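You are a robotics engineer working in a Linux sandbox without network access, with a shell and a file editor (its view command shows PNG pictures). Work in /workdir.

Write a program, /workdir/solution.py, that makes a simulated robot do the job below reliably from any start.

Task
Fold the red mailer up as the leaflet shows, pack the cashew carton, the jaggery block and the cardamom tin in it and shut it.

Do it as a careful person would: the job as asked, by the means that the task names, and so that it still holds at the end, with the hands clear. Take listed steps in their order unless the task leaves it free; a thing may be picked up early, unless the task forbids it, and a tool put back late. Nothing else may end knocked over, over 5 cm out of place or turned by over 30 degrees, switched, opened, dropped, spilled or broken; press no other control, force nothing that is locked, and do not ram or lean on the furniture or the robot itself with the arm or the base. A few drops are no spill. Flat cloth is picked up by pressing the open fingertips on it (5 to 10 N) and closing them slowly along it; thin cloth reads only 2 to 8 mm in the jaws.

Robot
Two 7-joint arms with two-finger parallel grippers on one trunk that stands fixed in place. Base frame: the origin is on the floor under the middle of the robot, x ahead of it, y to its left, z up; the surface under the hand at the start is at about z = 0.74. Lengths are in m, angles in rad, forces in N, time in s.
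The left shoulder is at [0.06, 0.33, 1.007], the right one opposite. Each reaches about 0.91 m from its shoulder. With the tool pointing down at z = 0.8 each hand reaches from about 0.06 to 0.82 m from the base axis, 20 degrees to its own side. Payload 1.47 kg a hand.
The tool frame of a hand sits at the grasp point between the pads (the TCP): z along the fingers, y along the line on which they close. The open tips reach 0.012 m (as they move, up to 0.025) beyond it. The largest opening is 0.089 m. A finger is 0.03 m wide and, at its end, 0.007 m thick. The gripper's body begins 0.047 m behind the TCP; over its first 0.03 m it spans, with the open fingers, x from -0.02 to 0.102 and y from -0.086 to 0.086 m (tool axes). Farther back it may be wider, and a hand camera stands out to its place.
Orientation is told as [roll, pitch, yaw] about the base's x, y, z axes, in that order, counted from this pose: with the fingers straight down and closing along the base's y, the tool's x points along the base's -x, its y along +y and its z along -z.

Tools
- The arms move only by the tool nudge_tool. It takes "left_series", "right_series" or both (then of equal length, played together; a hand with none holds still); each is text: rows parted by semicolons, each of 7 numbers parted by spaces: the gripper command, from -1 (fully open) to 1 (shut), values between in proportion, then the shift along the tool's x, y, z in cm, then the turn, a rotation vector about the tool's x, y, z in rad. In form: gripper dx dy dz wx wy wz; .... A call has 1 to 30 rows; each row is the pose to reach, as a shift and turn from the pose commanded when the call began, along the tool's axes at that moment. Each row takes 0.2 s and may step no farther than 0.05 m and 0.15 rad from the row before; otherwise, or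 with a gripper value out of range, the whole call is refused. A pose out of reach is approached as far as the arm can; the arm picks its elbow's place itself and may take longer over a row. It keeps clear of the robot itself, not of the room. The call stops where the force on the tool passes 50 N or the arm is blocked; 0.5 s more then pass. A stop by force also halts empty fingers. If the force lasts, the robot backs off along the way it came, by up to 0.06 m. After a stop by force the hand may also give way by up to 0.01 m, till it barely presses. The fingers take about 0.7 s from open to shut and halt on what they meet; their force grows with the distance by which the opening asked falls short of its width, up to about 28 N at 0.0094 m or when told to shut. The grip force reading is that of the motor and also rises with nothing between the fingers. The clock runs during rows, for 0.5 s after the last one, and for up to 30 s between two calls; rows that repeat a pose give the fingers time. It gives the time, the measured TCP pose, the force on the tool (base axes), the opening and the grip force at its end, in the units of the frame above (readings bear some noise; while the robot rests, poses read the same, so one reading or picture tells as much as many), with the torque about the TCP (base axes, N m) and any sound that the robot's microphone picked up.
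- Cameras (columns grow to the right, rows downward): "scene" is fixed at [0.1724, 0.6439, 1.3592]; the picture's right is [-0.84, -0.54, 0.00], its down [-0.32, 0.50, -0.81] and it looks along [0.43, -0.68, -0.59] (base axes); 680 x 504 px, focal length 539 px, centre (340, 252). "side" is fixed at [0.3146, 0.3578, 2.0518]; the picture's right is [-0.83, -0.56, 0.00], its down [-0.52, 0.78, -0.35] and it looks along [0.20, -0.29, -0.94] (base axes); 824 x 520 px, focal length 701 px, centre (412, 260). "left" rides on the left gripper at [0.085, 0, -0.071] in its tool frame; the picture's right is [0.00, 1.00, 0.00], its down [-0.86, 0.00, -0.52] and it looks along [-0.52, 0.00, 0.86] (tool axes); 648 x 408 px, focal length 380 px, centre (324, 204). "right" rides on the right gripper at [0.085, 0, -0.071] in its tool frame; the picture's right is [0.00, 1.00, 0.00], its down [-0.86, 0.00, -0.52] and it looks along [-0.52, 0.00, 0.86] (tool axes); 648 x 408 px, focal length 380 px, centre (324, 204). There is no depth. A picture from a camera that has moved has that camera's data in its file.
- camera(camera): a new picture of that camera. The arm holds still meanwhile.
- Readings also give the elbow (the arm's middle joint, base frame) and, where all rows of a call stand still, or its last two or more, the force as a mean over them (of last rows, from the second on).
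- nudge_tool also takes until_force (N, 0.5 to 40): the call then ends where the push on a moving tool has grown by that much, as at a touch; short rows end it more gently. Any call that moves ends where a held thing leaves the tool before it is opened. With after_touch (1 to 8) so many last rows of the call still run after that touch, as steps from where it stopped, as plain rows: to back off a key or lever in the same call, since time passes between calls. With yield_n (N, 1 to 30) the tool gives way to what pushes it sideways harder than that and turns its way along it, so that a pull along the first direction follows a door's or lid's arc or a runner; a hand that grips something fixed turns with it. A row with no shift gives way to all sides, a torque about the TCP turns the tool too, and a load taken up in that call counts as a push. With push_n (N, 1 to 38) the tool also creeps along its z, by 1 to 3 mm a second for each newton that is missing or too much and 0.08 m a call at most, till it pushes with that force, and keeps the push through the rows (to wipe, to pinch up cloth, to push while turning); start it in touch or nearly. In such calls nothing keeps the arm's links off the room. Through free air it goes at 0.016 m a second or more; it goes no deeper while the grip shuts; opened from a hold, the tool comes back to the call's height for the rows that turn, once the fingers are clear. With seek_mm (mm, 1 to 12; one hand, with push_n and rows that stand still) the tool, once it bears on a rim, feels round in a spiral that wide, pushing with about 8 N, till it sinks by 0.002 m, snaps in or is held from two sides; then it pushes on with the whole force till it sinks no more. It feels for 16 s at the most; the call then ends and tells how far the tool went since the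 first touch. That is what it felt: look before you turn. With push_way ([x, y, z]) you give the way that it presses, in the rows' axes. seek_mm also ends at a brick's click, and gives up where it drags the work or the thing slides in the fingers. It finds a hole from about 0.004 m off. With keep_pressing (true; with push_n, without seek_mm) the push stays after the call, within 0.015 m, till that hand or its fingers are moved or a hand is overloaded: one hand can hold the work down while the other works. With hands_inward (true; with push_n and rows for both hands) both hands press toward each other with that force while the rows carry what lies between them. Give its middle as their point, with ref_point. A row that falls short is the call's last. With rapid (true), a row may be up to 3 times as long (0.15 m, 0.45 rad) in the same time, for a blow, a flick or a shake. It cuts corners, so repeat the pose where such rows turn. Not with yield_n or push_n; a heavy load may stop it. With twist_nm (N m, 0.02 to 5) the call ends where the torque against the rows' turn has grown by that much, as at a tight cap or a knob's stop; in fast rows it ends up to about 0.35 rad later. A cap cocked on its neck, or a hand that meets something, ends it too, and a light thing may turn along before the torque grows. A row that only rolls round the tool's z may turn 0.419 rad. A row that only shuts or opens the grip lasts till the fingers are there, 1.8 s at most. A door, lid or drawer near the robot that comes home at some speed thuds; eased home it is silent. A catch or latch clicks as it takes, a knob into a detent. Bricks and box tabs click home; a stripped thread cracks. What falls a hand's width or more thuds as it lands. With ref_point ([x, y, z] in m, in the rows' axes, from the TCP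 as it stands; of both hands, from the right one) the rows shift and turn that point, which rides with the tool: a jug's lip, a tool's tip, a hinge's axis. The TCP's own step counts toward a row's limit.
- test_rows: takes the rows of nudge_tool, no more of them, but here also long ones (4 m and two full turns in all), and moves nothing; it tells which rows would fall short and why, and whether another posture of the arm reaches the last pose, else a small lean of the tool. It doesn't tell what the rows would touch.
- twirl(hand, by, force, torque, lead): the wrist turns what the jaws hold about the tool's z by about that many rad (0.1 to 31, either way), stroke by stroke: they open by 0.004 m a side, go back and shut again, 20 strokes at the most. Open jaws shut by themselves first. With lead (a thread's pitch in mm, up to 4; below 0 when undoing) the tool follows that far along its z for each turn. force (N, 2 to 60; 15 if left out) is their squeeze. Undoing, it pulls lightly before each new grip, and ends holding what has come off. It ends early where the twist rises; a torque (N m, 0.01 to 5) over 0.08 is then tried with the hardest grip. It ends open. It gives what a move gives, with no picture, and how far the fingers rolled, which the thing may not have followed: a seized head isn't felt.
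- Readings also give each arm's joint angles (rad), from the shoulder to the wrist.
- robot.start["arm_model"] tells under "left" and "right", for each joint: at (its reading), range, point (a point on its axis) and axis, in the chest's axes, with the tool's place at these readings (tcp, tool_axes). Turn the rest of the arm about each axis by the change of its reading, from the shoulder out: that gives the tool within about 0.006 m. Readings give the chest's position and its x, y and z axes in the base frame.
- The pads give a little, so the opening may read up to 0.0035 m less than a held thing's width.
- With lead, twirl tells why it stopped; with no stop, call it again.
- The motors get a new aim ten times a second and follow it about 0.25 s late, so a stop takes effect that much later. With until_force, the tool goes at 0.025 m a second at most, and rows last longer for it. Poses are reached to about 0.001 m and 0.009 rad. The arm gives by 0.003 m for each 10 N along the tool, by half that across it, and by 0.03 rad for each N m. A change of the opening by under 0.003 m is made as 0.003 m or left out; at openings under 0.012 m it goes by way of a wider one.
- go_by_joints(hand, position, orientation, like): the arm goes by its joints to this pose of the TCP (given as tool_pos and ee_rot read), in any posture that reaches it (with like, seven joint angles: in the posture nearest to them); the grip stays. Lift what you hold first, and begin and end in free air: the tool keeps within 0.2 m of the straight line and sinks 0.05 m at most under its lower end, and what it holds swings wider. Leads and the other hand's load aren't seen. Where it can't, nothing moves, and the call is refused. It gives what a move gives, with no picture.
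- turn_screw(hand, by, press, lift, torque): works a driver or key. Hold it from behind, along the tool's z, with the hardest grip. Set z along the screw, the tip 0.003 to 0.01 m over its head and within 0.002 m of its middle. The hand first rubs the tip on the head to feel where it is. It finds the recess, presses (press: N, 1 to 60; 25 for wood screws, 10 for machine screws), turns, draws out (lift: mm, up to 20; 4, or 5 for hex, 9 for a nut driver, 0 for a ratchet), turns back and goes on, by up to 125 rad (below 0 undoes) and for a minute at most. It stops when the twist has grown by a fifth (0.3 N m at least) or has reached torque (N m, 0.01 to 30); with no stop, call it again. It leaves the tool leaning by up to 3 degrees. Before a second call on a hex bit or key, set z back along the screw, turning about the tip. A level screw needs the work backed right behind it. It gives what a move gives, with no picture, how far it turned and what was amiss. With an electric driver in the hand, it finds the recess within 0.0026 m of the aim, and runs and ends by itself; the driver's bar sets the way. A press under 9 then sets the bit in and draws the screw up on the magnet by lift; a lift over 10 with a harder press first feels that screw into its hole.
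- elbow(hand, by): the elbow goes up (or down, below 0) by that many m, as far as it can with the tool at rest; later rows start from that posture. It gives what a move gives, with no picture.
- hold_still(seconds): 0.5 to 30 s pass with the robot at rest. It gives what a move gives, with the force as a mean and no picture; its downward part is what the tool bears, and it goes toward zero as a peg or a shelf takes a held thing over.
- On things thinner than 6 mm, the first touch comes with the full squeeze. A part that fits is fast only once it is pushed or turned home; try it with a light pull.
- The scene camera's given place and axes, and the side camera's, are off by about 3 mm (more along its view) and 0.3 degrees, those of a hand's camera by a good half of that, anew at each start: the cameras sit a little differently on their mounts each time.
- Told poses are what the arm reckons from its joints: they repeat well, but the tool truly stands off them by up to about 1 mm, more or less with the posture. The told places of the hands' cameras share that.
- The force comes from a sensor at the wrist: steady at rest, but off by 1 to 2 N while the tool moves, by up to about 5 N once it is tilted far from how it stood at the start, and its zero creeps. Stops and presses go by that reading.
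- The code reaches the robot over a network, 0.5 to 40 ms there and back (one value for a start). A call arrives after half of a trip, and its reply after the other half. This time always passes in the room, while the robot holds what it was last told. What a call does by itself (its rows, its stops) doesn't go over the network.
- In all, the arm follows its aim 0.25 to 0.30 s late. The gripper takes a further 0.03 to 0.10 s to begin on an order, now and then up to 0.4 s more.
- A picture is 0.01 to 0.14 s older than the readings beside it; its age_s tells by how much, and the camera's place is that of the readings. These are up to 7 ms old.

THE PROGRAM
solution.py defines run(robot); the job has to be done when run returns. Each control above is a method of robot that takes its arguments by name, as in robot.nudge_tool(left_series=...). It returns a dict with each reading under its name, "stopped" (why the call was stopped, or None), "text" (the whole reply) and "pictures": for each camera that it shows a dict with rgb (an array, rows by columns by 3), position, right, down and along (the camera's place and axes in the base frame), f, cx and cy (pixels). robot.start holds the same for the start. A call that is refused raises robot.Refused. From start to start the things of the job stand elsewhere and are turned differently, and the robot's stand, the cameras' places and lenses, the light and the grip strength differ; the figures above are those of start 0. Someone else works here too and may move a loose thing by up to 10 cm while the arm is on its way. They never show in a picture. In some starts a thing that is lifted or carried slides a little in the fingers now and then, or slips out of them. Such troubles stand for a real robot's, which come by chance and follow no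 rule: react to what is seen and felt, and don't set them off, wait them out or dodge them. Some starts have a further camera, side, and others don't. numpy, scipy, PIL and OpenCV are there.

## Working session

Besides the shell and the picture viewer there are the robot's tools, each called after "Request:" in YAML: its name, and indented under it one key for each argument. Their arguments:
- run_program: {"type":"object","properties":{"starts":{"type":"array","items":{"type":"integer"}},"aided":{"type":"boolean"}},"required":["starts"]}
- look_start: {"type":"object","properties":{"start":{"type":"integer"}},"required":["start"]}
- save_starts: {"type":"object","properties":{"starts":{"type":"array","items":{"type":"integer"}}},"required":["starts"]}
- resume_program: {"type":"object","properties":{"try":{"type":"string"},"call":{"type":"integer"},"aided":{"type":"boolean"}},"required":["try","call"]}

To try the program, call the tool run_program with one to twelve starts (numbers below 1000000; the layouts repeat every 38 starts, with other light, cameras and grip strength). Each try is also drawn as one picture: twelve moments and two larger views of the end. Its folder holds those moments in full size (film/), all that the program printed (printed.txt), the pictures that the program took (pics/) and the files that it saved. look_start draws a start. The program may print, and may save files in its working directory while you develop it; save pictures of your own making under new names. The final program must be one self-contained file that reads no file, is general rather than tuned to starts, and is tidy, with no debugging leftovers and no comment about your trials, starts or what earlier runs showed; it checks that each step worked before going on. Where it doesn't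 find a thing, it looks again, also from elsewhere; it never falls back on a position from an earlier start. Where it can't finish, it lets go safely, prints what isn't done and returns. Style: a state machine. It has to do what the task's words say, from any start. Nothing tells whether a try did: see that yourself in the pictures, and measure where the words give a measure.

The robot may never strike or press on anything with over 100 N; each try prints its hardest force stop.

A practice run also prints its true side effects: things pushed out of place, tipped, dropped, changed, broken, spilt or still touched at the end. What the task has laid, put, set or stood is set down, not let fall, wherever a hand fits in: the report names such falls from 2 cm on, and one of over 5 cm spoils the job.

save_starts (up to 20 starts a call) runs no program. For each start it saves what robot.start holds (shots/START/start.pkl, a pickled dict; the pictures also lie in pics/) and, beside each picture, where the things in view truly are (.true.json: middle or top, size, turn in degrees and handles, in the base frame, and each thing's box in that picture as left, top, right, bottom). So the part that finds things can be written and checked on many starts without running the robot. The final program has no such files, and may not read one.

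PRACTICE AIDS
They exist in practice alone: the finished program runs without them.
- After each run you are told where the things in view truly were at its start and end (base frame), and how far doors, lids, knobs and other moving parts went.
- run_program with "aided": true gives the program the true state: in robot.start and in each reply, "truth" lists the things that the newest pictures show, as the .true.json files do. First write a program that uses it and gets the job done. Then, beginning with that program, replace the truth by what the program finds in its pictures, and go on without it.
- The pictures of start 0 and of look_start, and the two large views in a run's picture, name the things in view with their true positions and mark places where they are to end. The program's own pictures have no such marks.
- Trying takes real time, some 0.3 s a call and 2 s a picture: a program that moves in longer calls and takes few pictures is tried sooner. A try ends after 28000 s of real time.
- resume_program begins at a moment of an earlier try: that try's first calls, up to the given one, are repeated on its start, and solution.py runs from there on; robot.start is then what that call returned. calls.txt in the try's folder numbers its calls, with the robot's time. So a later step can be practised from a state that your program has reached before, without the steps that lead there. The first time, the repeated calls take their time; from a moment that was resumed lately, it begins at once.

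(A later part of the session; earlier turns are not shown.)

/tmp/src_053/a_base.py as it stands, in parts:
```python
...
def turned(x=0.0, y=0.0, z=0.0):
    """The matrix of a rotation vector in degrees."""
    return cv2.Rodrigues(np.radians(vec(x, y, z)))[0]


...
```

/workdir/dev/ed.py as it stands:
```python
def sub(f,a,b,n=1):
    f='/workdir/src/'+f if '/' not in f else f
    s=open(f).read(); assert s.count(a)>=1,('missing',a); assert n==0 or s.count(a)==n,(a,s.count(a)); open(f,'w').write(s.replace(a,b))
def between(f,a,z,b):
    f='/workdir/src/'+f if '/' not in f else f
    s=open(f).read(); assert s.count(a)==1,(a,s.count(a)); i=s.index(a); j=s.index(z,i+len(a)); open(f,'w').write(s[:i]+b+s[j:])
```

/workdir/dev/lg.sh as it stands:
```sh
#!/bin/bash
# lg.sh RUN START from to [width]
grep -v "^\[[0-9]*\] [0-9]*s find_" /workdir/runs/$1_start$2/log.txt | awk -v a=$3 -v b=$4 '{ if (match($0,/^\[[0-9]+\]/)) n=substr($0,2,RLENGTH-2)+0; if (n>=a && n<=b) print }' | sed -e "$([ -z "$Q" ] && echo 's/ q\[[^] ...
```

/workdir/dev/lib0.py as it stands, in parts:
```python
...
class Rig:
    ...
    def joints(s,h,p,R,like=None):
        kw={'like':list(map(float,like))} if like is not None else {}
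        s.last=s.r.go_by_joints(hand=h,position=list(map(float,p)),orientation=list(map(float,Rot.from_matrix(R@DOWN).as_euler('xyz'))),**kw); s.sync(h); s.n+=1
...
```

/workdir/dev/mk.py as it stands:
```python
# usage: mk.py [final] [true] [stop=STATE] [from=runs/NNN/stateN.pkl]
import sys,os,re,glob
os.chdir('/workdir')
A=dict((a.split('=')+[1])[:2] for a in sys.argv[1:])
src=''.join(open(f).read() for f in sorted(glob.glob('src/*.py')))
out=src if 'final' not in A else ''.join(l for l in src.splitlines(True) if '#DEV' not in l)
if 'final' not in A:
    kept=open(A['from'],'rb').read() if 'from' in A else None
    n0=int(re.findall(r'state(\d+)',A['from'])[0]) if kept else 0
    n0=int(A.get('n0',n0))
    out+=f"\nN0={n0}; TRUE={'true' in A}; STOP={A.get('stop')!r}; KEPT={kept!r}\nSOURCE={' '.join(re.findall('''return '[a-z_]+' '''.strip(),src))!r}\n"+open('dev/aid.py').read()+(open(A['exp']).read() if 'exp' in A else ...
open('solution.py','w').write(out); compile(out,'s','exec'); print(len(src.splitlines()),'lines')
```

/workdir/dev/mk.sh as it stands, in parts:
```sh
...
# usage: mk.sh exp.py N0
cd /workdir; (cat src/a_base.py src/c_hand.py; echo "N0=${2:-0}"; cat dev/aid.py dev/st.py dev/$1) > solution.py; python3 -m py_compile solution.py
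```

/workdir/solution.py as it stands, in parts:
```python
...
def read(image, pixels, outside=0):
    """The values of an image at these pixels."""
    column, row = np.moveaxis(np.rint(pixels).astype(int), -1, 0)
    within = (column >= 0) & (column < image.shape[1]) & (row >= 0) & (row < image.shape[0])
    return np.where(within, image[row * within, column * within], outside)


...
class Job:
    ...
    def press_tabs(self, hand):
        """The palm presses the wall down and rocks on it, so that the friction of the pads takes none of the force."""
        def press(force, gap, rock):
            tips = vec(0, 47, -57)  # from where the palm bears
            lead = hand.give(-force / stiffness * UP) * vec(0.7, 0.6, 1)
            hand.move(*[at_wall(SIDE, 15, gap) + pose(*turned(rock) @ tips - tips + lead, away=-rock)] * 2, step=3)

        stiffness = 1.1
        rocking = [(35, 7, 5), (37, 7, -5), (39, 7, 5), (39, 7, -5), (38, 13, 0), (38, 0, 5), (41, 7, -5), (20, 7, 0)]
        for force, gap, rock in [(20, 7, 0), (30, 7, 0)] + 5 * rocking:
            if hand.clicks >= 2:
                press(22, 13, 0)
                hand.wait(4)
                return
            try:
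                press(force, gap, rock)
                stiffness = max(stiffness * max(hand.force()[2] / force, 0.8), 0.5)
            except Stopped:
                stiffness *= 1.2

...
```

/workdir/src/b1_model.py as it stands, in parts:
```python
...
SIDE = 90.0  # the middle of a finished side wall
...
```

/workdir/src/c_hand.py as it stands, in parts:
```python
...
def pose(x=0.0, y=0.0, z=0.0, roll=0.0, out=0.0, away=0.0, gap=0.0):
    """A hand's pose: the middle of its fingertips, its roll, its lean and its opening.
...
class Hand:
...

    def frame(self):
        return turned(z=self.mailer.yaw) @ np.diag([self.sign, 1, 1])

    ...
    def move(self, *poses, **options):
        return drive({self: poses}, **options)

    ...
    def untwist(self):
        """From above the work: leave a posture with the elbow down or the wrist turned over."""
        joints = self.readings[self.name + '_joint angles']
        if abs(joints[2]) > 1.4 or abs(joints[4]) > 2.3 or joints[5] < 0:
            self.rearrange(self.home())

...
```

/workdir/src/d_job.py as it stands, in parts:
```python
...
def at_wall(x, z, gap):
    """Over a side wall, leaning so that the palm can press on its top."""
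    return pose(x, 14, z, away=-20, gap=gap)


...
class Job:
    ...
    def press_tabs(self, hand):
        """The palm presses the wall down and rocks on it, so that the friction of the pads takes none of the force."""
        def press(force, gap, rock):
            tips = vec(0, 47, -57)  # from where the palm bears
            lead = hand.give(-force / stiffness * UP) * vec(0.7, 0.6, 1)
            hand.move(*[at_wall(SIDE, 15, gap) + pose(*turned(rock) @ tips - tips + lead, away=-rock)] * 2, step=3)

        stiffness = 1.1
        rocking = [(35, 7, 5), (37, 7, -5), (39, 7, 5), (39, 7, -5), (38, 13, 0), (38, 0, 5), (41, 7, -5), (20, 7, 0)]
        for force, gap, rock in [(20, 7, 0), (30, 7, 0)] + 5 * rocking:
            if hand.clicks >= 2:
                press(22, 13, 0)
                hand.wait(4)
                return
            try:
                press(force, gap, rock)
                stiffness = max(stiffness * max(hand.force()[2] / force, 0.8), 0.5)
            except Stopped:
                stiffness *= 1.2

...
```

```bash
cd /workdir && Q=1 dev/lg.sh 060 13 230 247 230; echo; Q=1 dev/lg.sh 060 16 238 250 230;  for s in 3 4 7 13 16 24 32 34; do echo -n "$s: r "; grep -c "press<press_tabs r" runs/060_start$s/log.txt | tr '\n' ' '; echo -n " l "; grep -c "press<press_tabs l" runs/060_start$s/log.txt; done
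```

```text
[230] 476s views<views right m[-1 -1 0]
[231] 476s views<views scene m[-1 -1 0]
[232] 476s views<views side m[-1 -1 0]
  look228 s209 at[-130 511 4] d[-1. -0.2 -0.2] F90 B90 L-3 lO36 lI44 e[-0.1 0.8 -0.2]
[233] 487s roll_wall<close_left_wall l[80.7 15. 63.2][0 0 -20] F[0.1 -0.4 1.6] w70.0 q[0.1 0.1 0.1 2.5 -0.5 0.2 -2.3] m[0 -1 0] lO=90 lT=12 lI=102
[234] 489s roll_wall<close_left_wall l[79. 14.7 19.7][0 0 -20] F[-2.4 -0.5 1.6] w38.8 q[0.2 0.2 -0. 2.5 -0.8 0.1 -2.1] m[-1 -1 0] lI=140
[235] 491s roll_wall<close_left_wall l[79.4 14.9 18.2][0 0 -20] F[-3.5 -1.5 8.4] w32.0 q[0.2 0.2 -0. 2.5 -0.8 0.1 -2.1] m[-1 -1 0] lT=19 lI=137
[236] 493s roll_wall<close_left_wall l[83.6 15.2 17.8][0 0 -20] F[-4. -1.4 5.8] w23.1 q[0.2 0.2 -0. 2.5 -0.8 0.1 -2.1] m[-1 -1 0] lT=34 lI=131
[237] 494s roll_wall<close_left_wall l[89.6 15.4 17.1][0 0 -20] F[-4.7 -0.5 3.6] w11.9 q[0.2 0.2 -0. 2.5 -0.8 0.1 -2.1] m[-1 -1 0] lT=52 lI=124
[238] 495s roll_wall<close_left_wall l[90.8 15.6 16.7][0 0 -20] F[-3. -0.8 4.7] w9.2 q[0.2 0.2 -0. 2.5 -0.8 0.1 -2.1] m[-1 -1 0] lT=57
[239] 497s press<press_tabs l[90.4 15.5 16.][0 0 -20] F[-0.9 -1. 21.7] w9.5 q[0.2 0.2 -0. 2.5 -0.8 0.1 -2.1] m[-1 -1 0] lT=62 lI=118
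[240] 498s press<press_tabs l[90.5 15.5 14.4][0 0 -20] F[-1.2 0.5 24.1] w9.5 q[0.2 0.2 -0. 2.5 -0.8 0.1 -2.1] m[-1 -1 0] lT=77 lI=103
[241] 499s press<press_tabs l[91.7 15. 14.7][1 -1 -21] F[-4.3 1. 5.5] w9.5 q[0.3 0.2 -0.1 2.5 -0.9 0.1 -2.] !!heard: click, click !!stopped in row 3 (left hand): the force on the tool passed its limit at 70 N (the readings are fro
[242] 501s press<press_tabs l[92. 14.7 13.][0 0 -20] F[-1.8 3.1 20.4] w12.9 q[0.2 0.2 -0.1 2.5 -0.8 0.1 -2.1] m[-3 -1 0]
[243] 505s wait<press_tabs m[-3 -1 0] tilt1
[244] 507s roll_wall<close_left_wall l[92.2 14.7 18.9][0 0 -21] F[-0.3 -0.1 -0.3] w12.9 q[0.2 0.2 -0.1 2.5 -0.8 0.1 -2.1] m[-2 0 0] tilt1
[245] 509s roll_wall<close_left_wall l[89.8 -6.3 103.2][0 0 -20] F[-0.4 -0. -0.2] w36.0 q[0.1 -0.1 0.2 2.6 -0.3 0.3 -2.5] m[-3 0 0] tilt1
[246] 511s release<close_left_wall r[87.9 -14.2 108.2][0 0 -6] F[-0.7 0. 0.4] w29.6 q[0.6 0.4 0.1 1.8 -0.1 0.9 -2.4] m[-2 0 0] rT=86
[247] 512s close_left_wall l[99.5 -69.5 200.1][0 0 -8] F[-0.1 -0.4 0.] w0.0 q[0.2 -0.4 0.1 2.5 -0. 0.9 -2.8] r[99.8 -69.1 200.9][0 0 -8] F[-0.3 0.1 0.6] w0.0 q[0.7 0.1 0.1 2. -0.1 1. -2.4] m[-2 0 0]

[238] 490s roll_wall<close_left_wall l[79.8 14.7 63.3][0 0 -20] F[0.3 0.3 0.6] w69.9 q[-1.2 0.2 1.2 2.5 -0.9 0.2 -2.4] lO=90 lT=11 lI=100
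[239] 492s roll_wall<close_left_wall l[78.4 14.3 19.3][0 0 -20] F[-1. -1.4 2.1] w38.9 q[-0.9 0.3 0.8 2.5 -1.2 0.2 -2.1] lI=141
[240] 494s roll_wall<close_left_wall l[79.2 13.8 17.6][0 -1 -19] F[-2.3 -3.2 9.7] w32.5 q[-0.9 0.3 0.8 2.5 -1.2 0.2 -2.1] lfe=90 lT=18 lI=138
[241] 496s roll_wall<close_left_wall l[83.6 14.3 17.2][0 0 -19] F[-2.4 -1.7 5.7] w24.4 q[-0.9 0.3 0.8 2.5 -1.2 0.2 -2.1] m[-1 0 0] lT=31 lI=132
[242] 498s roll_wall<close_left_wall l[89.9 14.7 16.5][0 0 -20] F[-1.7 -0.5 3.8] w11.6 q[-1. 0.3 0.8 2.5 -1.2 0.2 -2.1] lT=53 lI=124
[243] 499s roll_wall<close_left_wall l[90.7 14.7 16.2][0 0 -20] F[-0.8 -0.5 4.4] w9.3 q[-1. 0.3 0.8 2.5 -1.2 0.2 -2.1] lT=58
[244] 501s press<press_tabs l[90.7 14.8 15.8][0 0 -20] F[0.2 -2.3 27.1] w9.3 q[-0.9 0.3 0.8 2.5 -1.2 0.2 -2.1] lI=119
[245] 502s press<press_tabs l[90.7 14.9 15.4][0 0 -20] F[0.4 -3.4 29.6] w9.3 q[-0.9 0.3 0.8 2.5 -1.2 0.2 -2.1] lT=61
[246] 503s press<press_tabs l[90.1 15.6 15.3][-1 -1 -23] F[-1.2 -1.2 7.2] w9.9 q[-0.8 0.3 0.7 2.5 -1.4 0.2 -1.9] !!heard: click, click !!stopped in row 3 (left hand): the force on the tool passed its limit at 51 N (the readings ar
[247] 505s press<press_tabs l[89.6 14.2 12.8][-1 0 -21] F[-2.3 -1.6 15.6] w13.3 q[-0.9 0.3 0.7 2.5 -1.3 0.2 -2.1] m[0 -1 -1]
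[248] 510s wait<press_tabs m[0 -1 -1]
[249] 511s roll_wall<close_left_wall l[91.1 16.2 17.3][-1 0 -21] F[0.2 -0.3 -1.] w13.6 q[-0.9 0.3 0.7 2.5 -1.3 0.2 -2.1] m[-1 -1 0]
[250] 512s roll_wall<close_left_wall l[89.6 -6.6 103.4][0 0 -20] F[0.6 0. -0.7] w35.7 q[-2. 0.3 2. 2.6 -0.8 0.4 -2.5] m[0 -1 -1]
3: r 6  l 3
4: r 6  l 3
7: r 6  l 4
13: r 5  l 4
16: r 5  l 4
24: r 4  l 3
32: r 4  l 3
34: r 6  l 2
```

```bash
cd /workdir && for s in 3 4 7 13 16 24 32 34; do echo "== $s"; grep "press<press_tabs" runs/060_start$s/log.txt | sed -e 's/press<press_tabs//' -e 's/stopped in row.*limit//' -e 's/(the readings.*one//' | cut -c1-170; done
```

```text
== 3
[210] 440s  r[90.7 13.5 15.6][0 0 -20] F[2.5 -2.9 17.7] w9.1 q[0.5 0.8 0.5 1.7 -0.9 0.7 -1.7] m[0 0 0] rT=60 rI=120
[211] 441s  r[90.7 13.6 15.5][0 0 -20] F[2.7 -2.4 25.2] w9.6 q[0.5 0.7 0.5 1.7 -0.9 0.7 -1.7] m[0 0 0]
[212] 442s  r[90.8 14.9 15.3][1 0 -21] F[0. 2.4 29.1] w9.6 q[0.5 0.7 0.4 1.7 -0.9 0.7 -1.7] m[0 0 0] rT=69 rI=111
[213] 445s  r[90.6 9.5 10.9][1 0 -16] F[2.2 -0.1 37.5] w9.6 q[0.4 0.8 0.5 1.6 -0.8 0.8 -1.8] m[0 0 0]
[214] 446s  r[90.6 14.3 13.5][1 0 -21] F[-3.7 6. 34.1] w9.6 q[0.5 0.7 0.4 1.7 -0.9 0.7 -1.7] !!heard: click, click m[0 0 0] rT=87 rI=94
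[215] 448s  r[89.7 12.4 11.5][0 0 -19] F[-0.4 1.6 22.7] w13.3 q[0.4 0.8 0.5 1.7 -0.9 0.7 -1.7] m[0 0 0] rT=89 rI=91
[261] 530s  l[88.8 12.8 14.][0 0 -20] F[-1.1 0.3 25.2] w9.6 q[-0.8 0.3 0.7 2.5 -1.2 0.2 -2.] m[2 1 0] lT=73 lI=107
[262] 532s  l[88.5 12.6 12.8][0 0 -20] F[-1.3 0. 29.5] w9.6 q[-0.8 0.3 0.7 2.5 -1.2 0.2 -2.] !!heard: click, click m[2 1 0] lT=80 lI=100
[263] 533s  l[88.1 12.1 11.9][0 0 -19] F[-1.9 1.1 21.7] w12.7 q[-0.8 0.3 0.7 2.5 -1.2 0.2 -2.] m[2 1 0] lT=87 lI=93
== 4
[194] 414s  r[90. 12.5 15.8][0 0 -20] F[0.2 -1.3 14.1] w9.2 q[0.5 0.9 0.5 1.4 -0.9 0.9 -1.7] m[0 -1 0]
[195] 415s  r[90.1 12.5 15.3][0 0 -20] F[-1.9 -0.4 23.3] w9.2 q[0.5 0.9 0.5 1.4 -0.9 0.9 -1.7] m[0 -1 0] rT=61 rI=119
[196] 416s  r[90. 14.5 15.8][1 0 -22] F[-5. 3. 28.5] w9.6 q[0.5 0.9 0.5 1.4 -1. 0.8 -1.6] m[0 -1 0] rT=69 rI=111
[197] 418s  r[90. 7.3 10.][0 0 -15] F[-1.5 1. 38.7] w9.6 q[0.5 1. 0.6 1.4 -0.9 0.9 -1.8] m[0 -1 0]
[198] 420s  r[90.1 14.3 13.9][1 0 -22] F[-6.2 5.7 33.9] w9.6 q[0.5 0.9 0.5 1.4 -1. 0.8 -1.6] !!heard: click, click m[0 -1 0] rT=88 rI=93
[199] 422s  r[89.4 11.2 11.4][0 1 -19] F[-3.3 0.6 22.6] w13.2 q[0.5 0.9 0.5 1.4 -0.9 0.9 -1.7] m[0 -1 0]
[245] 504s  l[89.9 13.6 13.9][0 -1 -20] F[-1.8 -0.8 22.5] w9.6 q[-1. 0.4 0.8 2.5 -1.3 0.2 -2.1] m[1 1 0] lT=79 lI=102
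[246] 505s  l[89.8 13.2 13.1][0 -1 -19] F[-0.5 -0.9 30.4] w9.6 q[-1. 0.4 0.8 2.5 -1.3 0.2 -2.1] !!heard: click, click m[1 1 0] lT=82 lI=98
[247] 506s  l[89.5 12.5 12.][0 0 -19] F[-1.8 0.5 21.2] w12.4 q[-1. 0.4 0.8 2.5 -1.2 0.2 -2.1] m[1 1 0] lT=89 lI=92
== 7
[194] 413s  r[90.7 13.6 16.3][0 0 -20] F[2.2 -3.8 20.2] w9.1 q[-1.7 -0.6 2.5 2.1 0.3 0.3 -2.5] m[0 -1 0] rT=60 rI=120
[195] 414s  r[90.6 13.5 15.8][0 0 -20] F[1.4 -2.9 25.8] w9.1 q[-1.7 -0.6 2.5 2.1 0.3 0.3 -2.5] m[0 -1 0]
[196] 415s  r[90.5 16.7 17.5][1 0 -23] F[-0.4 -1.7 31.3] w9.5 q[-1.7 -0.6 2.4 2.1 0.3 0.3 -2.5] m[0 -1 0] rT=70 rI=110
[197] 417s  r[90.4 8.7 10.6][1 0 -15] F[1. -2.3 36.4] w9.5 q[-1.8 -0.6 2.5 2.1 0.3 0.4 -2.6] m[0 -1 0]
[198] 419s  r[90.4 16.3 15.2][1 0 -22] F[-1.7 0. 33.9] w9.5 q[-1.7 -0.6 2.4 2.1 0.3 0.3 -2.5] !!heard: click, click m[0 -1 0] rT=90 rI=91
[199] 420s  r[89.8 12.8 12.2][1 0 -19] F[-0.2 -0.7 21.7] w12.3 q[-1.7 -0.6 2.5 2.1 0.3 0.3 -2.5] m[0 -1 0]
[247] 512s  l[89.8 14.4 16.1][0 0 -20] F[-0.9 -0.8 26.1] w9.1 q[-0.3 0.3 0.6 2.5 -1.2 0.3 -1.7] m[0 0 0]
[248] 513s  l[89.6 14.4 16.1][0 0 -20] F[-1.2 -0.9 28.5] w9.1 q[-0.3 0.3 0.6 2.5 -1.2 0.3 -1.7] m[0 0 0] lT=60 lI=119
[249] 514s  l[89.3 18. 16.5][-1 0 -24] F[-6.6 2.3 31.] w9.5 q[-0.2 0.3 0.5 2.5 -1.4 0.3 -1.5] !!heard: click, click m[0 0 -1] lT=90 lI=90
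[250] 517s  l[89.3 13.4 12.7][0 0 -20] F[-2.6 0.8 19.] w13.3 q[-0.2 0.3 0.5 2.5 -1.1 0.3 -1.7] m[0 0 0]
== 13
[187] 399s  r[90.5 13.9 16.6][0 0 -20] F[-1.4 -0.2 16.2] w9.2 q[0.1 0.8 0.8 1.7 -1.2 0.9 -1.6] m[0 -1 0] rT=60 rI=120
[188] 400s  r[90.7 13.8 15.8][0 0 -20] F[-2.7 1.7 24.5] w9.5 q[0.1 0.8 0.8 1.7 -1.2 0.9 -1.6] m[0 -1 0] rT=65 rI=115
[189] 401s  r[90.5 15.4 16.4][1 0 -22] F[-3.1 4.3 31.5] w9.5 q[0.1 0.8 0.8 1.8 -1.2 0.8 -1.5] m[0 -1 0] rT=70 rI=110
[190] 403s  r[90.6 8.9 9.7][0 0 -15] F[-3.7 3.7 36.1] w9.5 q[0.1 0.9 0.9 1.7 -1.1 0.9 -1.7] !!heard: click, click m[0 -1 0] rT=83 rI=98
[191] 406s  r[89.9 12.9 12.4][0 0 -19] F[-4.7 2.9 19.9] w13.3 q[0.1 0.8 0.8 1.7 -1.2 0.8 -1.6] m[0 -1 0] rT=89 rI=91
[239] 497s  l[90.4 15.5 16.][0 0 -20] F[-0.9 -1. 21.7] w9.5 q[0.2 0.2 -0. 2.5 -0.8 0.1 -2.1] m[-1 -1 0] lT=62 lI=118
[240] 498s  l[90.5 15.5 14.4][0 0 -20] F[-1.2 0.5 24.1] w9.5 q[0.2 0.2 -0. 2.5 -0.8 0.1 -2.1] m[-1 -1 0] lT=77 lI=103
[241] 499s  l[91.7 15. 14.7][1 -1 -21] F[-4.3 1. 5.5] w9.5 q[0.3 0.2 -0.1 2.5 -0.9 0.1 -2.] !!heard: click, click !! at 70 N  m[-2 0 1] tilt1 lT=91 lI=89
[242] 501s  l[92. 14.7 13.][0 0 -20] F[-1.8 3.1 20.4] w12.9 q[0.2 0.2 -0.1 2.5 -0.8 0.1 -2.1] m[-3 -1 0]
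== 16
[194] 408s  r[90.8 13.6 15.7][0 0 -20] F[1.3 -1.4 14.6] w9.6 q[0.2 0.7 0.6 1.8 -1.1 0.7 -1.6] m[1 0 0] rI=120
[195] 409s  r[90.9 13.1 15.3][1 0 -20] F[-0.5 1.5 22.7] w9.6 q[0.2 0.7 0.7 1.8 -1.1 0.7 -1.6] m[1 0 0] rT=61
[196] 411s  r[90.8 15.6 16.1][1 0 -23] F[-3.3 4.4 30.7] w9.6 q[0.2 0.7 0.6 1.8 -1.1 0.7 -1.6] m[1 0 0] rT=70 rI=110
[197] 413s  r[90.8 8. 8.4][1 0 -15] F[0.4 2.1 37.1] w9.6 q[0.2 0.8 0.7 1.8 -1. 0.8 -1.7] !!heard: click, click m[1 0 0] rT=86 rI=94
[198] 416s  r[90.3 12.7 12.][0 1 -20] F[-2.6 1.8 19.2] w12.8 q[0.2 0.7 0.6 1.8 -1.1 0.7 -1.6] m[1 0 0] rT=90 rI=91
[244] 501s  l[90.7 14.8 15.8][0 0 -20] F[0.2 -2.3 27.1] w9.3 q[-0.9 0.3 0.8 2.5 -1.2 0.2 -2.1] m[0 0 0] lI=119
[245] 502s  l[90.7 14.9 15.4][0 0 -20] F[0.4 -3.4 29.6] w9.3 q[-0.9 0.3 0.8 2.5 -1.2 0.2 -2.1] m[0 0 0] lT=61
[246] 503s  l[90.1 15.6 15.3][-1 -1 -23] F[-1.2 -1.2 7.2] w9.9 q[-0.8 0.3 0.7 2.5 -1.4 0.2 -1.9] !!heard: click, click !! at 51 N  m[1 -1 -1] lT=94 lI=86
[247] 505s  l[89.6 14.2 12.8][-1 0 -21] F[-2.3 -1.6 15.6] w13.3 q[-0.9 0.3 0.7 2.5 -1.3 0.2 -2.1] m[0 -1 -1]
== 24
[201] 411s  r[90.8 14. 15.9][0 0 -20] F[0.1 0.8 16.3] w9.6 q[0.3 0.8 0.8 1.7 -1.2 0.8 -1.5] m[1 -2 0] rI=119
[202] 413s  r[90.8 14. 15.6][1 0 -20] F[-0.4 1.5 25.5] w9.6 q[0.3 0.8 0.8 1.7 -1.2 0.8 -1.5] m[1 -2 0] rT=63
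[203] 415s  r[91. 15.9 15.][1 0 -22] F[-4.1 4.7 28.6] w9.9 q[0.3 0.8 0.7 1.8 -1.2 0.8 -1.5] !!heard: click, click m[1 -2 0] rT=84 rI=97
[204] 416s  r[89.8 12.7 12.][0 0 -19] F[-2.1 2.7 22.5] w13.2 q[0.2 0.8 0.8 1.7 -1.1 0.8 -1.5] m[1 -2 0] F=87
[251] 507s  l[89.8 14.7 14.3][0 0 -20] F[1.7 -1.6 25.4] w9.6 q[2.1 -0.5 -2. 2.5 -1.5 0.5 -1.7] m[0 0 0] lT=76 lI=104
[252] 508s  l[89.8 14.7 13.9][0 0 -20] F[-0.1 0.5 25.5] w9.6 q[2.1 -0.5 -2. 2.5 -1.5 0.5 -1.7] !!heard: click, click m[0 0 0] lT=80 lI=100
[253] 509s  l[88.9 14. 12.3][0 0 -19] F[-0.3 -0.2 20.1] w12.9 q[2.1 -0.5 -2. 2.5 -1.5 0.5 -1.7] m[0 0 0] lT=86 lI=94
== 32
[201] 401s  r[90.8 12.1 15.5][0 0 -20] F[3.2 -3.1 18.2] w9.3 q[0.2 0.7 0.6 1.9 -1. 0.7 -1.6] m[0 0 0]
[202] 403s  r[90.7 12.3 14.4][0 0 -20] F[3.1 -1.7 23.5] w9.6 q[0.2 0.7 0.6 1.9 -1. 0.7 -1.6] m[0 0 0] rT=71 rI=109
[203] 404s  r[90.8 14.8 15.][1 0 -22] F[-1. 4.1 28.9] w9.6 q[0.2 0.7 0.6 1.9 -1.1 0.7 -1.6] !!heard: click, click m[0 0 0] rT=87 rI=94
[204] 405s  r[89.3 11.3 11.6][0 1 -19] F[-0.1 0.8 22.3] w13.1 q[0.2 0.7 0.6 1.9 -1.1 0.7 -1.7] m[0 0 0] F=87
[250] 489s  l[90.2 13.9 14.3][0 0 -20] F[-1.6 -0.7 22.2] w9.6 q[-0.9 0.3 0.8 2.5 -1.3 0.2 -2.] m[1 2 0] lT=72 lI=108
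[251] 490s  l[90.2 13.9 13.][0 0 -20] F[-1.7 0.4 29.4] w9.6 q[-0.9 0.3 0.8 2.5 -1.3 0.2 -2.] !!heard: click, click m[1 1 0] lT=81 lI=100
[252] 491s  l[89.3 13. 11.8][0 0 -19] F[-2.3 0.4 22.] w13.1 q[-0.9 0.4 0.8 2.5 -1.2 0.2 -2.1] m[1 1 0] lT=89 lI=92
== 34
[188] 400s  r[90.2 12. 15.9][0 0 -20] F[2.5 -2.1 18.4] w9.2 q[0.2 0.7 0.7 1.9 -1.1 0.7 -1.6] m[0 -1 0] rT=60 rI=120
[189] 401s  r[90.2 12. 15.6][0 0 -20] F[3.2 -1. 25.6] w9.2 q[0.2 0.7 0.7 1.9 -1.1 0.7 -1.6] m[0 -1 0]
[190] 402s  r[90.1 14.4 16.3][1 0 -22] F[2.2 2. 31.6] w9.5 q[0.3 0.7 0.6 1.9 -1.1 0.7 -1.5] m[0 -1 0] rT=70 rI=110
[191] 404s  r[89.9 7.2 10.2][0 0 -15] F[4.6 -0.3 37.6] w9.5 q[0.2 0.7 0.7 1.9 -1. 0.7 -1.7] m[0 -1 0]
[192] 406s  r[90.3 14.2 14.1][1 0 -22] F[-0.4 3.6 33.5] w9.5 q[0.3 0.7 0.6 1.9 -1.1 0.7 -1.5] !!heard: click, click m[0 -1 0] rT=90 rI=90
[193] 407s  r[88.2 11.1 11.7][0 1 -19] F[0.9 1.2 22.5] w13.3 q[0.2 0.7 0.6 1.9 -1.1 0.7 -1.6] m[0 -1 0]
[239] 491s  l[90.2 14.9 13.1][0 0 -19] F[0.4 0.2 23.5] w9.5 q[2.3 -0.3 -2.2 2.5 -1.3 0.3 -1.8] !!heard: click, click m[0 -1 0] lT=80 lI=100
[240] 493s  l[89.2 15. 12.8][0 0 -19] F[-0.4 1.9 19.7] w13.3 q[2.3 -0.3 -2.2 2.5 -1.3 0.3 -1.8] m[1 -1 0] lT=85 lI=95
```

```bash
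cd /workdir && grep -l "left the tool" runs/05[0-4]_start*/log.txt runs/060_start*/log.txt; grep -h "left the tool" runs/05[34]_start*/log.txt runs/060_start*/log.txt | cut -c1-200 | head -20; ls runs/060_start13/state* runs/060_start16/state* | tr '\n' ' '; grep "^## >>" runs/060_start13/log.txt runs/060_start16/log.txt | grep -E "close_left|slide_over"; for s in 3 4 7 13 16 24 32 34; do echo -n "$s packs: "; grep -c ">> pack" runs/060_start$s/log.txt; done
```

```text
runs/060_start13/state0.pkl runs/060_start13/state102.pkl runs/060_start13/state123.pkl runs/060_start13/state143.pkl runs/060_start13/state169.pkl runs/060_start13/state201.pkl runs/060_start13/state214.pkl runs/060_start13/state251.pkl runs/060_start13/state278.pkl runs/060_start13/state284.pkl runs/060_start13/state305.pkl runs/060_start13/state311.pkl runs/060_start13/state332.pkl runs/060_start13/state338.pkl runs/060_start13/state344.pkl runs/060_start13/state358.pkl runs/060_start13/state376.pkl runs/060_start13/state38.pkl runs/060_start13/state44.pkl runs/060_start13/state6.pkl runs/060_start16/state0.pkl runs/060_start16/state109.pkl runs/060_start16/state130.pkl runs/060_start16/state150.pkl runs/060_start16/state176.pkl runs/060_start16/state208.pkl runs/060_start16/state219.pkl runs/060_start16/state256.pkl runs/060_start16/state283.pkl runs/060_start16/state289.pkl runs/060_start16/state310.pkl runs/060_start16/state316.pkl runs/060_start16/state337.pkl runs/060_start16/state343.pkl runs/060_start16/state349.pkl runs/060_start16/state363.pkl runs/060_start16/state382.pkl runs/060_start16/state45.pkl runs/060_start16/state51.pkl runs/060_start16/state6.pkl runs/060_start13/log.txt:## >> slide_over [201] 418s
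runs/060_start13/log.txt:## >> close_left_wall [214] 445s
runs/060_start16/log.txt:## >> slide_over [208] 429s
runs/060_start16/log.txt:## >> close_left_wall [219] 446s
3 packs: 7
4 packs: 8
7 packs: 7
13 packs: 7
16 packs: 7
24 packs: 7
32 packs: 7
34 packs: 7
```

```bash
cd /workdir && cat > /tmp/e.py <<'E'
import sys; sys.path.insert(0,'dev')
from ed import *
sub('src/d_job.py',"""            hand.move(*[at_wall(SIDE, 15, gap) + pose(*turned(rock) @ tips - tips + lead, away=-rock)] * 2, step=3)
""","""            p = at_wall(SIDE, 15, gap) + pose(*turned(rock) @ tips - tips + lead, away=-rock)
            hand.move(p, p, step=1)
""")
E
python3 /tmp/e.py && python3 dev/mk.py from=runs/060_start13/state214.pkl stop=pack
```

```text
1529 lines
```

Request:
resume_program:
  try: "060_start13"
  call: 214
  aided: true

```text
start 13: the program ran to its end; ended at 514 s after 37 calls; force stops 1, the hardest at 58 N; side effects: none; picture: runs/061_start13/film.png
truly, at the start (base frame, m): red mailer middle [0.579, 0.25, 0.741], turned -35.0 degrees; cashew carton middle [0.618, -0.158, 0.758], turned -80.0 degrees; red mailer inside top [0.581, 0.253, 0.743], turned -35.0 degrees; jaggery block middle [0.526, -0.179, 0.758], turned -73.0 degrees; cardamom tin middle [0.711, -0.137, 0.758], turned -77.0 degrees; red mailer left front ear middle [0.431, 0.24, 0.741], turned to -0.0 degrees (shut 90.0, open 0.0); goods board middle [0.618, -0.158, 0.744], turned -77.0 degrees; red mailer left outer wall middle [0.474, 0.322, 0.741], turned to -0.0 degrees (shut 90.0, open 0.0); red mailer left wall top middle [0.443, 0.343, 0.741], turned to 0.0 degrees (shut 90.0, open 0.0); red mailer front wall middle [0.526, 0.173, 0.741], turned to 0.0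 degrees (shut 90.0, open 0.0); red mailer left inner wall middle [0.413, 0.364, 0.741], turned to 0.0 degrees (shut 90.0, open 0.0); red mailer left back ear middle [0.535, 0.391, 0.741], turned to 0.0 degrees (shut 90.0, open 0.0); red mailer back wall middle [0.631, 0.326, 0.741], turned to -0.0 degrees (shut 90.0, open 0.0); red mailer right front ear middle [0.622, 0.108, 0.741], turned to -0.0 degrees (shut 90.0, open 0.0); red mailer right outer wall middle [0.684, 0.177, 0.741], turned to -0.0 degrees (shut 90.0, open 0.0)
truly, at the end (base frame, m): red mailer middle [0.509, 0.136, 0.741], turned -85.0 degrees; cashew carton middle [0.618, -0.158, 0.758], turned -80.0 degrees; red mailer inside top [0.513, 0.136, 0.743], turned -85.0 degrees; jaggery block middle [0.526, -0.179, 0.758], turned -73.0 degrees; cardamom tin middle [0.711, -0.137, 0.758], turned -77.0 degrees; red mailer left lid wing middle [0.562, 0.248, 0.867], turned to 0.3 degrees (shut 90.0, open 0.0); red mailer right lid wing middle [0.579, 0.034, 0.867], turned to -0.1 degrees (shut 90.0, open 0.0); red mailer tuck flap middle [0.573, 0.141, 0.955], turned to -0.2 degrees (shut 90.0, open 0.0); red mailer left wall top middle [0.502, 0.226, 0.81], turned to 89.4 degrees (shut 90.0, open 0.0); red mailer right wall top middle [0.516, 0.046, 0.81], turned to 85.8 degrees (shut 90.0, open 0.0); red mailer lid middle [0.57, 0.141, 0.867], turned to -1.2 degrees (shut 90.0, open 0.0); red mailer left front ear middle [0.47, 0.223, 0.774], turned to 89.5 degrees (shut 90.0, open 0.0); red mailer right front ear middle [0.484, 0.043, 0.774], turned to 89.5 degrees (shut 90.0, open 0.0); red mailer left inner wall middle [0.502, 0.222, 0.776], turned to 90.0 degrees (shut 90.0, open 0.0); red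 mailer left outer wall middle [0.501, 0.229, 0.776], turned to 89.6 degrees (shut 90.0, open 0.0); red mailer right inner wall middle [0.516, 0.05, 0.777], turned to 93.6 degrees (shut 90.0, open 0.0)
truly, parts that move: red mailer left front ear turns from 90 (shut) to 0 (open) degrees: -0 at the start, -2.2 to 152.8 on the way, 89.5 at the end; red mailer left outer wall turns from 90 (shut) to 0 (open) degrees: -0 at the start, -0 to 90.5 on the way, 89.6 at the end; red mailer left wall top turns from 90 (shut) to 0 (open) degrees: 0 at the start, -2.9 to 90.4 on the way, 89.4 at the end; red mailer front wall turns from 90 (shut) to 0 (open) degrees: 0 at the start, 0 to 135.5 on the way, 90.7 at the end; red mailer left inner wall turns from 90 (shut) to 0 (open) degrees: 0 at the start, 0 to 140.5 on the way, 90 at the end; red mailer left back ear turns from 90 (shut) to 0 (open) degrees: 0 at the start, -6.8 to 150.5 on the way, 89.5 at the end; red mailer back wall turns from 90 (shut) to 0 (open) degrees: -0 at the start, -0 to 89.3 on the way, 89.3 at the end; red mailer right front ear turns from 90 (shut) to 0 (open) degrees: -0 at the start, -2.2 to 151 on the way, 89.5 at the end
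The mailer is folded, packed and shut.
end F=91 B=89 lfe=90 lbe=90 lO=90 lT=89 lI=90 rfe=90 rO=89 rT=86 lW=0 L=-1 rbe=90 K=-0 rI=94 rW=-0
```

```bash
cd /workdir && Q=1 dev/lg.sh 061 13 236 247 300
```

```text
[236] 491s roll_wall<close_left_wall l[83.5 15.3 18.1][0 0 -20] F[-2. -0.4 3.9] w22.1 q[0.2 0.2 -0. 2.5 -0.8 0.1 -2.1] lT=36 lI=130
[237] 492s roll_wall<close_left_wall l[88.8 15.1 17.5][0 0 -20] F[-2.3 -0.5 1.8] w11.6 q[0.2 0.2 -0. 2.5 -0.8 0.1 -2.1] m[-1 0 0] lT=52 lI=125
[238] 493s roll_wall<close_left_wall l[90. 15.2 17.2][0 0 -20] F[-1.4 -0.4 2.2] w9.2 q[0.2 0.2 -0. 2.5 -0.8 0.1 -2.2] lT=58 lI=122
[239] 496s press<press_tabs l[89.7 15.2 17.][0 0 -20] F[0.3 -0.6 20.5] w9.2 q[0.2 0.2 -0. 2.5 -0.8 0.1 -2.1]
[240] 498s press<press_tabs l[89.5 15.3 16.8][0 0 -21] F[-0.1 -0.4 27.3] w9.2 q[0.2 0.2 -0. 2.5 -0.8 0.1 -2.1] lT=61 lI=119
[241] 499s press<press_tabs l[95.1 11.1 14.6][1 0 -21] F[-2.2 -1.3 7.5] w9.5 q[0.3 0.2 -0.1 2.5 -0.9 0.1 -2.] !!heard: click, click !!stopped in row 4 (left hand): the force on the tool passed its limit at 58 N (the readings are from after the stop); the commanded pose is now the measured one m[-5 -
[242] 502s press<press_tabs l[93. 11.9 13.3][0 0 -21] F[5.1 -4.9 22.6] w13.3 q[0.2 0.2 -0.1 2.5 -0.8 0.1 -2.1] m[-5 -2 1] tilt1
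[243] 507s wait<press_tabs m[-4 -2 0] tilt1
[244] 508s roll_wall<close_left_wall l[92.7 14.7 16.4][0 0 -21] F[2.4 -1.6 -0.9] w13.6 q[0.2 0.2 -0.1 2.5 -0.8 0.1 -2.1] m[-5 0 0]
[245] 510s roll_wall<close_left_wall l[91.1 -6.2 102.7][0 0 -21] F[-0. 0.1 -0.1] w35.7 q[0.1 -0.1 0.1 2.6 -0.4 0.3 -2.5] m[-6 -2 0] tilt1
[246] 512s release<close_left_wall r[84.6 -14.9 108.2][-1 0 -6] F[-0.2 -0.2 -0.2] w29.6 q[0.6 0.4 0.1 1.8 -0.1 0.9 -2.4] m[-6 -2 1]
[247] 514s close_left_wall l[102.2 -71. 198.5][0 0 -9] F[-0.2 -0.1 0.] w0.0 q[0.3 -0.4 0. 2.5 -0.1 0.9 -2.8] r[99.3 -69.3 200.4][0 0 -8] F[-0.4 -0.2 0.4] w0.0 q[0.7 0.1 0.1 2. -0.1 1. -2.4] m[-6 -2 1]
```

```bash
cd /workdir && cat > /tmp/e.py <<'E'
import sys; sys.path.insert(0,'dev')
from ed import *
sub('src/d_job.py',"""            hand.move(p, p, step=1)
""","""            hand.move(p, p, step=1.5)
""")
sub('src/d_job.py',"""        rocking = [(35, 7, 5), (37, 7, -5), (39, 7, 5), (39, 7, -5), (38, 13, 0), (38, 0, 5), (41, 7, -5), (20, 7, 0)]
""","""        back = 5 * (abs(hand.joints()[5]) > 0.35)  # a wrist that is nearly straight would have to swing round
        rocking = [(35, 7, back), (35, 7, -5), (38, 7, back), (39, 7, -5), (38, 13, 0), (38, 0, back), (41, 7, -5), (20, 7, 0)]
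""")
sub('src/c_hand.py',"""    def frame(self):""","""    def joints(self):
        return self.readings[self.name + '_joint angles']

    def frame(self):""")
sub('src/c_hand.py',"""        joints = self.readings[self.name + '_joint angles']
        if abs""","""        joints = self.joints()
        if abs""")
E
python3 /tmp/e.py && python3 dev/mk.py from=runs/060_start13/state214.pkl stop=pack
```

```text
1533 lines
```

Request:
resume_program:
  try: "060_start13"
  call: 214
  aided: true

```text
start 13: the program ran to its end; ended at 510 s after 36 calls; force stops 0; side effects: none; picture: runs/062_start13/film.png
truly, at the start (base frame, m): red mailer middle [0.579, 0.25, 0.741], turned -35.0 degrees; cashew carton middle [0.618, -0.158, 0.758], turned -80.0 degrees; red mailer inside top [0.581, 0.253, 0.743], turned -35.0 degrees; jaggery block middle [0.526, -0.179, 0.758], turned -73.0 degrees; cardamom tin middle [0.711, -0.137, 0.758], turned -77.0 degrees; red mailer left front ear middle [0.431, 0.24, 0.741], turned to -0.0 degrees (shut 90.0, open 0.0); goods board middle [0.618, -0.158, 0.744], turned -77.0 degrees; red mailer left outer wall middle [0.474, 0.322, 0.741], turned to -0.0 degrees (shut 90.0, open 0.0); red mailer left wall top middle [0.443, 0.343, 0.741], turned to 0.0 degrees (shut 90.0, open 0.0); red mailer front wall middle [0.526, 0.173, 0.741], turned to 0.0 degrees (shut 90.0, open 0.0); red mailer left inner wall middle [0.413, 0.364, 0.741], turned to 0.0 degrees (shut 90.0, open 0.0); red mailer left back ear middle [0.535, 0.391, 0.741], turned to 0.0 degrees (shut 90.0, open 0.0); red mailer back wall middle [0.631, 0.326, 0.741], turned to -0.0 degrees (shut 90.0, open 0.0); red mailer right front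 ear middle [0.622, 0.108, 0.741], turned to -0.0 degrees (shut 90.0, open 0.0); red mailer right outer wall middle [0.684, 0.177, 0.741], turned to -0.0 degrees (shut 90.0, open 0.0)
truly, at the end (base frame, m): red mailer middle [0.51, 0.13, 0.741], turned -86.0 degrees; cashew carton middle [0.618, -0.158, 0.758], turned -80.0 degrees; red mailer inside top [0.514, 0.13, 0.743], turned -86.0 degrees; jaggery block middle [0.526, -0.179, 0.758], turned -73.0 degrees; cardamom tin middle [0.711, -0.137, 0.758], turned -77.0 degrees; red mailer left lid wing middle [0.564, 0.241, 0.867], turned to 0.3 degrees (shut 90.0, open 0.0); red mailer right lid wing middle [0.579, 0.027, 0.867], turned to -0.1 degrees (shut 90.0, open 0.0); red mailer tuck flap middle [0.575, 0.134, 0.955], turned to -0.2 degrees (shut 90.0, open 0.0); red mailer left wall top middle [0.504, 0.22, 0.81], turned to 85.4 degrees (shut 90.0, open 0.0); red mailer right wall top middle [0.516, 0.04, 0.81], turned to 86.0 degrees (shut 90.0, open 0.0); red mailer lid middle [0.572, 0.134, 0.867], turned to -1.3 degrees (shut 90.0, open 0.0); red mailer left front ear middle [0.472, 0.218, 0.774], turned to 89.5 degrees (shut 90.0, open 0.0); red mailer right front ear middle [0.484, 0.038, 0.774], turned to 89.5 degrees (shut 90.0, open 0.0); red mailer left inner wall middle [0.504, 0.216, 0.777], turned to 93.9 degrees (shut 90.0, open 0.0); red mailer right inner wall middle [0.516, 0.044, 0.777], turned to 93.3 degrees (shut 90.0, open 0.0); red mailer left outer wall middle [0.504, 0.223, 0.776], turned to 89.6 degrees (shut 90.0, open 0.0)
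truly, parts that move: red mailer left front ear turns from 90 (shut) to 0 (open) degrees: -0 at the start, -0 to 90.1 on the way, 89.5 at the end; red mailer left outer wall turns from 90 (shut) to 0 (open) degrees: -0 at the start, -0 to 90.4 on the way, 89.6 at the end; red mailer left wall top turns from 90 (shut) to 0 (open) degrees: 0 at the start, -2.8 to 87.2 on the way, 85.4 at the end; red mailer front wall turns from 90 (shut) to 0 (open) degrees: 0 at the start, 0 to 90.8 on the way, 90.8 at the end; red mailer left inner wall turns from 90 (shut) to 0 (open) degrees: 0 at the start, 0 to 140.2 on the way, 93.9 at the end; red mailer left back ear turns from 90 (shut) to 0 (open) degrees: 0 at the start, 0 to 90.1 on the way, 89.5 at the end; red mailer back wall turns from 90 (shut) to 0 (open) degrees: -0 at the start, -0 to 89.3 on the way, 89.3 at the end; red mailer right front ear turns from 90 (shut) to 0 (open) degrees: -0 at the start, -0 to 90 on the way, 89.5 at the end
The mailer is folded, packed and shut.
end F=91 B=89 lfe=90 lbe=90 lO=90 lT=85 lI=94 rfe=90 rO=90 rT=86 lW=0 L=-1 rbe=90 K=-0 rI=93 rW=-0
```

```bash
cd /workdir && Q=1 dev/lg.sh 062 13 238 250 300
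```

```text
[238] 492s roll_wall<close_left_wall l[89.9 15.1 16.6][0 0 -20] F[-2.4 -0.1 3.3] w9.2 q[0.2 0.2 0. 2.5 -0.8 0.1 -2.2] m[-1 -1 0] lT=58
[239] 495s press<press_tabs l[89.4 15. 15.8][0 0 -20] F[-0.9 -1.3 19.6] w9.5 q[0.2 0.2 -0. 2.5 -0.8 0.1 -2.1] m[0 -1 0] lT=62 lI=118
[240] 497s press<press_tabs l[89.2 14.6 13.5][0 0 -20] F[-0.2 1. 26.4] w9.5 q[0.2 0.2 -0. 2.5 -0.8 0.1 -2.1] !!heard: click, click m[0 -1 0] lT=81 lI=99
[241] 498s press<press_tabs l[88.8 14.2 12.5][0 0 -19] F[-1.2 4.1 22.] w12.9 q[0.2 0.2 0. 2.5 -0.8 0.1 -2.2] m[0 -1 0] lT=87 lI=93
[242] 502s wait<press_tabs m[0 -1 0]
[243] 504s roll_wall<close_left_wall l[91.1 14.2 17.1][0 0 -20] F[-1. -0.3 -0.9] w12.9 q[0.2 0.2 0. 2.5 -0.8 0.1 -2.2] m[-1 0 0]
[244] 506s roll_wall<close_left_wall l[90.4 -5.6 103.][0 0 -20] F[0.2 0. -0.5] w36.0 q[0.1 -0.1 0.2 2.6 -0.3 0.3 -2.6] m[0 -1 0]
[245] 508s release<close_left_wall r[90. -15.2 105.8][0 0 -5] F[-0.4 0. 0.] w29.6 q[0.6 0.4 0.1 1.8 -0.1 0.9 -2.4] m[0 -1 0]
[246] 510s close_left_wall l[100.9 -69.3 199.8][0 0 -8] F[-0. 0.1 -0.4] w0.0 q[0.2 -0.4 0.1 2.5 -0. 0.9 -2.8] r[100.5 -70. 199.9][0 0 -9] F[-0.3 0. 0.6] w0.0 q[0.7 0.1 0.1 2. -0.1 1. -2.4] m[0 -1 0]
[247] 510s views<views left m[0 -1 0]
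[248] 510s views<views right m[0 -1 0]
[249] 510s views<views scene m[0 -1 0]
[250] 510s views<views side m[0 -1 0]
  look246 s249 at[-129 510 4] d[ 1.4 -1.1 0.1] F89 B91 L-2 lO88 e[1.2 0.1 0.3]
## >> pack [250] 510s
## The mailer is folded, packed and shut.
## end F=91 B=89 lfe=90 lbe=90 lO=90 lT=85 lI=94 rfe=90 rO=90 rT=86 lW=0 L=-1 rbe=90 K=-0 rI=93 rW=-0
```

```bash
cd /workdir && python3 dev/mk.py from=runs/060_start13/state214.pkl stop=pack && python3 - <<'E'
s=open('solution.py').read()
a="""        for force, gap, rock in [(20, 7, 0), (30, 7, 0)] + 5 * rocking:
            if hand.clicks >= 2:"""
assert a in s
s=s.replace(a,"""        for i, (force, gap, rock) in enumerate([(20, 7, 0), (30, 7, 0)] + 5 * rocking):
            if hand.clicks >= 2 and i > 12:""")
open('solution.py','w').write(s)
E
```

```text
1533 lines
```

Request:
resume_program:
  try: "060_start13"
  call: 214
  aided: true

```text
start 13: the program ran to its end; ended at 530 s after 47 calls; force stops 2, the hardest at 67 N; side effects: none; picture: runs/063_start13/film.png
truly, at the start (base frame, m): red mailer middle [0.579, 0.25, 0.741], turned -35.0 degrees; cashew carton middle [0.618, -0.158, 0.758], turned -80.0 degrees; red mailer inside top [0.581, 0.253, 0.743], turned -35.0 degrees; jaggery block middle [0.526, -0.179, 0.758], turned -73.0 degrees; cardamom tin middle [0.711, -0.137, 0.758], turned -77.0 degrees; red mailer left front ear middle [0.431, 0.24, 0.741], turned to -0.0 degrees (shut 90.0, open 0.0); goods board middle [0.618, -0.158, 0.744], turned -77.0 degrees; red mailer left outer wall middle [0.474, 0.322, 0.741], turned to -0.0 degrees (shut 90.0, open 0.0); red mailer left wall top middle [0.443, 0.343, 0.741], turned to 0.0 degrees (shut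 90.0, open 0.0); red mailer front wall middle [0.526, 0.173, 0.741], turned to 0.0 degrees (shut 90.0, open 0.0); red mailer left inner wall middle [0.413, 0.364, 0.741], turned to 0.0 degrees (shut 90.0, open 0.0); red mailer left back ear middle [0.535, 0.391, 0.741], turned to 0.0 degrees (shut 90.0, open 0.0); red mailer back wall middle [0.631, 0.326, 0.741], turned to -0.0 degrees (shut 90.0, open 0.0); red mailer right front ear middle [0.622, 0.108, 0.741], turned to -0.0 degrees (shut 90.0, open 0.0); red mailer right outer wall middle [0.684, 0.177, 0.741], turned to -0.0 degrees (shut 90.0, open 0.0)
truly, at the end (base frame, m): red mailer middle [0.511, 0.133, 0.741], turned -86.0 degrees; cashew carton middle [0.618, -0.158, 0.758], turned -80.0 degrees; red mailer inside top [0.515, 0.133, 0.743], turned -86.0 degrees; jaggery block middle [0.526, -0.179, 0.758], turned -73.0 degrees; cardamom tin middle [0.711, -0.137, 0.758], turned -77.0 degrees; red mailer left lid wing middle [0.564, 0.245, 0.867], turned to 0.3 degrees (shut 90.0, open 0.0); red mailer right lid wing middle [0.58, 0.031, 0.867], turned to -0.1 degrees (shut 90.0, open 0.0); red mailer tuck flap middle [0.575, 0.138, 0.955], turned to -0.2 degrees (shut 90.0, open 0.0); red mailer left wall top middle [0.504, 0.223, 0.809], turned to 93.3 degrees (shut 90.0, open 0.0); red mailer right wall top middle [0.518, 0.043, 0.81], turned to 84.4 degrees (shut 90.0, open 0.0); red mailer lid middle [0.572, 0.138, 0.867], turned to -1.1 degrees (shut 90.0, open 0.0); red mailer left front ear middle [0.472, 0.221, 0.774], turned to 89.5 degrees (shut 90.0, open 0.0); red mailer right front ear middle [0.486, 0.041, 0.774], turned to 89.5 degrees (shut 90.0, open 0.0); red mailer left outer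 wall middle [0.504, 0.226, 0.776], turned to 89.6 degrees (shut 90.0, open 0.0); red mailer right inner wall middle [0.518, 0.047, 0.777], turned to 95.0 degrees (shut 90.0, open 0.0); red mailer left inner wall middle [0.505, 0.219, 0.776], turned to 86.1 degrees (shut 90.0, open 0.0)
truly, parts that move: red mailer left front ear turns from 90 (shut) to 0 (open) degrees: -0 at the start, -0 to 90.2 on the way, 89.5 at the end; red mailer left outer wall turns from 90 (shut) to 0 (open) degrees: -0 at the start, -0 to 90.4 on the way, 89.6 at the end; red mailer left wall top turns from 90 (shut) to 0 (open) degrees: 0 at the start, -2.8 to 94.5 on the way, 93.3 at the end; red mailer front wall turns from 90 (shut) to 0 (open) degrees: 0 at the start, 0 to 90.8 on the way, 90.8 at the end; red mailer left inner wall turns from 90 (shut) to 0 (open) degrees: 0 at the start, 0 to 140.3 on the way, 86.1 at the end; red mailer left back ear turns from 90 (shut) to 0 (open) degrees: 0 at the start, 0 to 90.1 on the way, 89.5 at the end; red mailer back wall turns from 90 (shut) to 0 (open) degrees: -0 at the start, -0 to 89.3 on the way, 89.3 at the end; red mailer right front ear turns from 90 (shut) to 0 (open) degrees: -0 at the start, -0 to 90 on the way, 89.5 at the end
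The mailer is folded, packed and shut.
end F=91 B=89 lfe=90 lbe=90 lO=90 lT=93 lI=86 rfe=90 rO=90 rT=84 lW=0 L=-1 rbe=90 K=-0 rI=95 rW=-0
```

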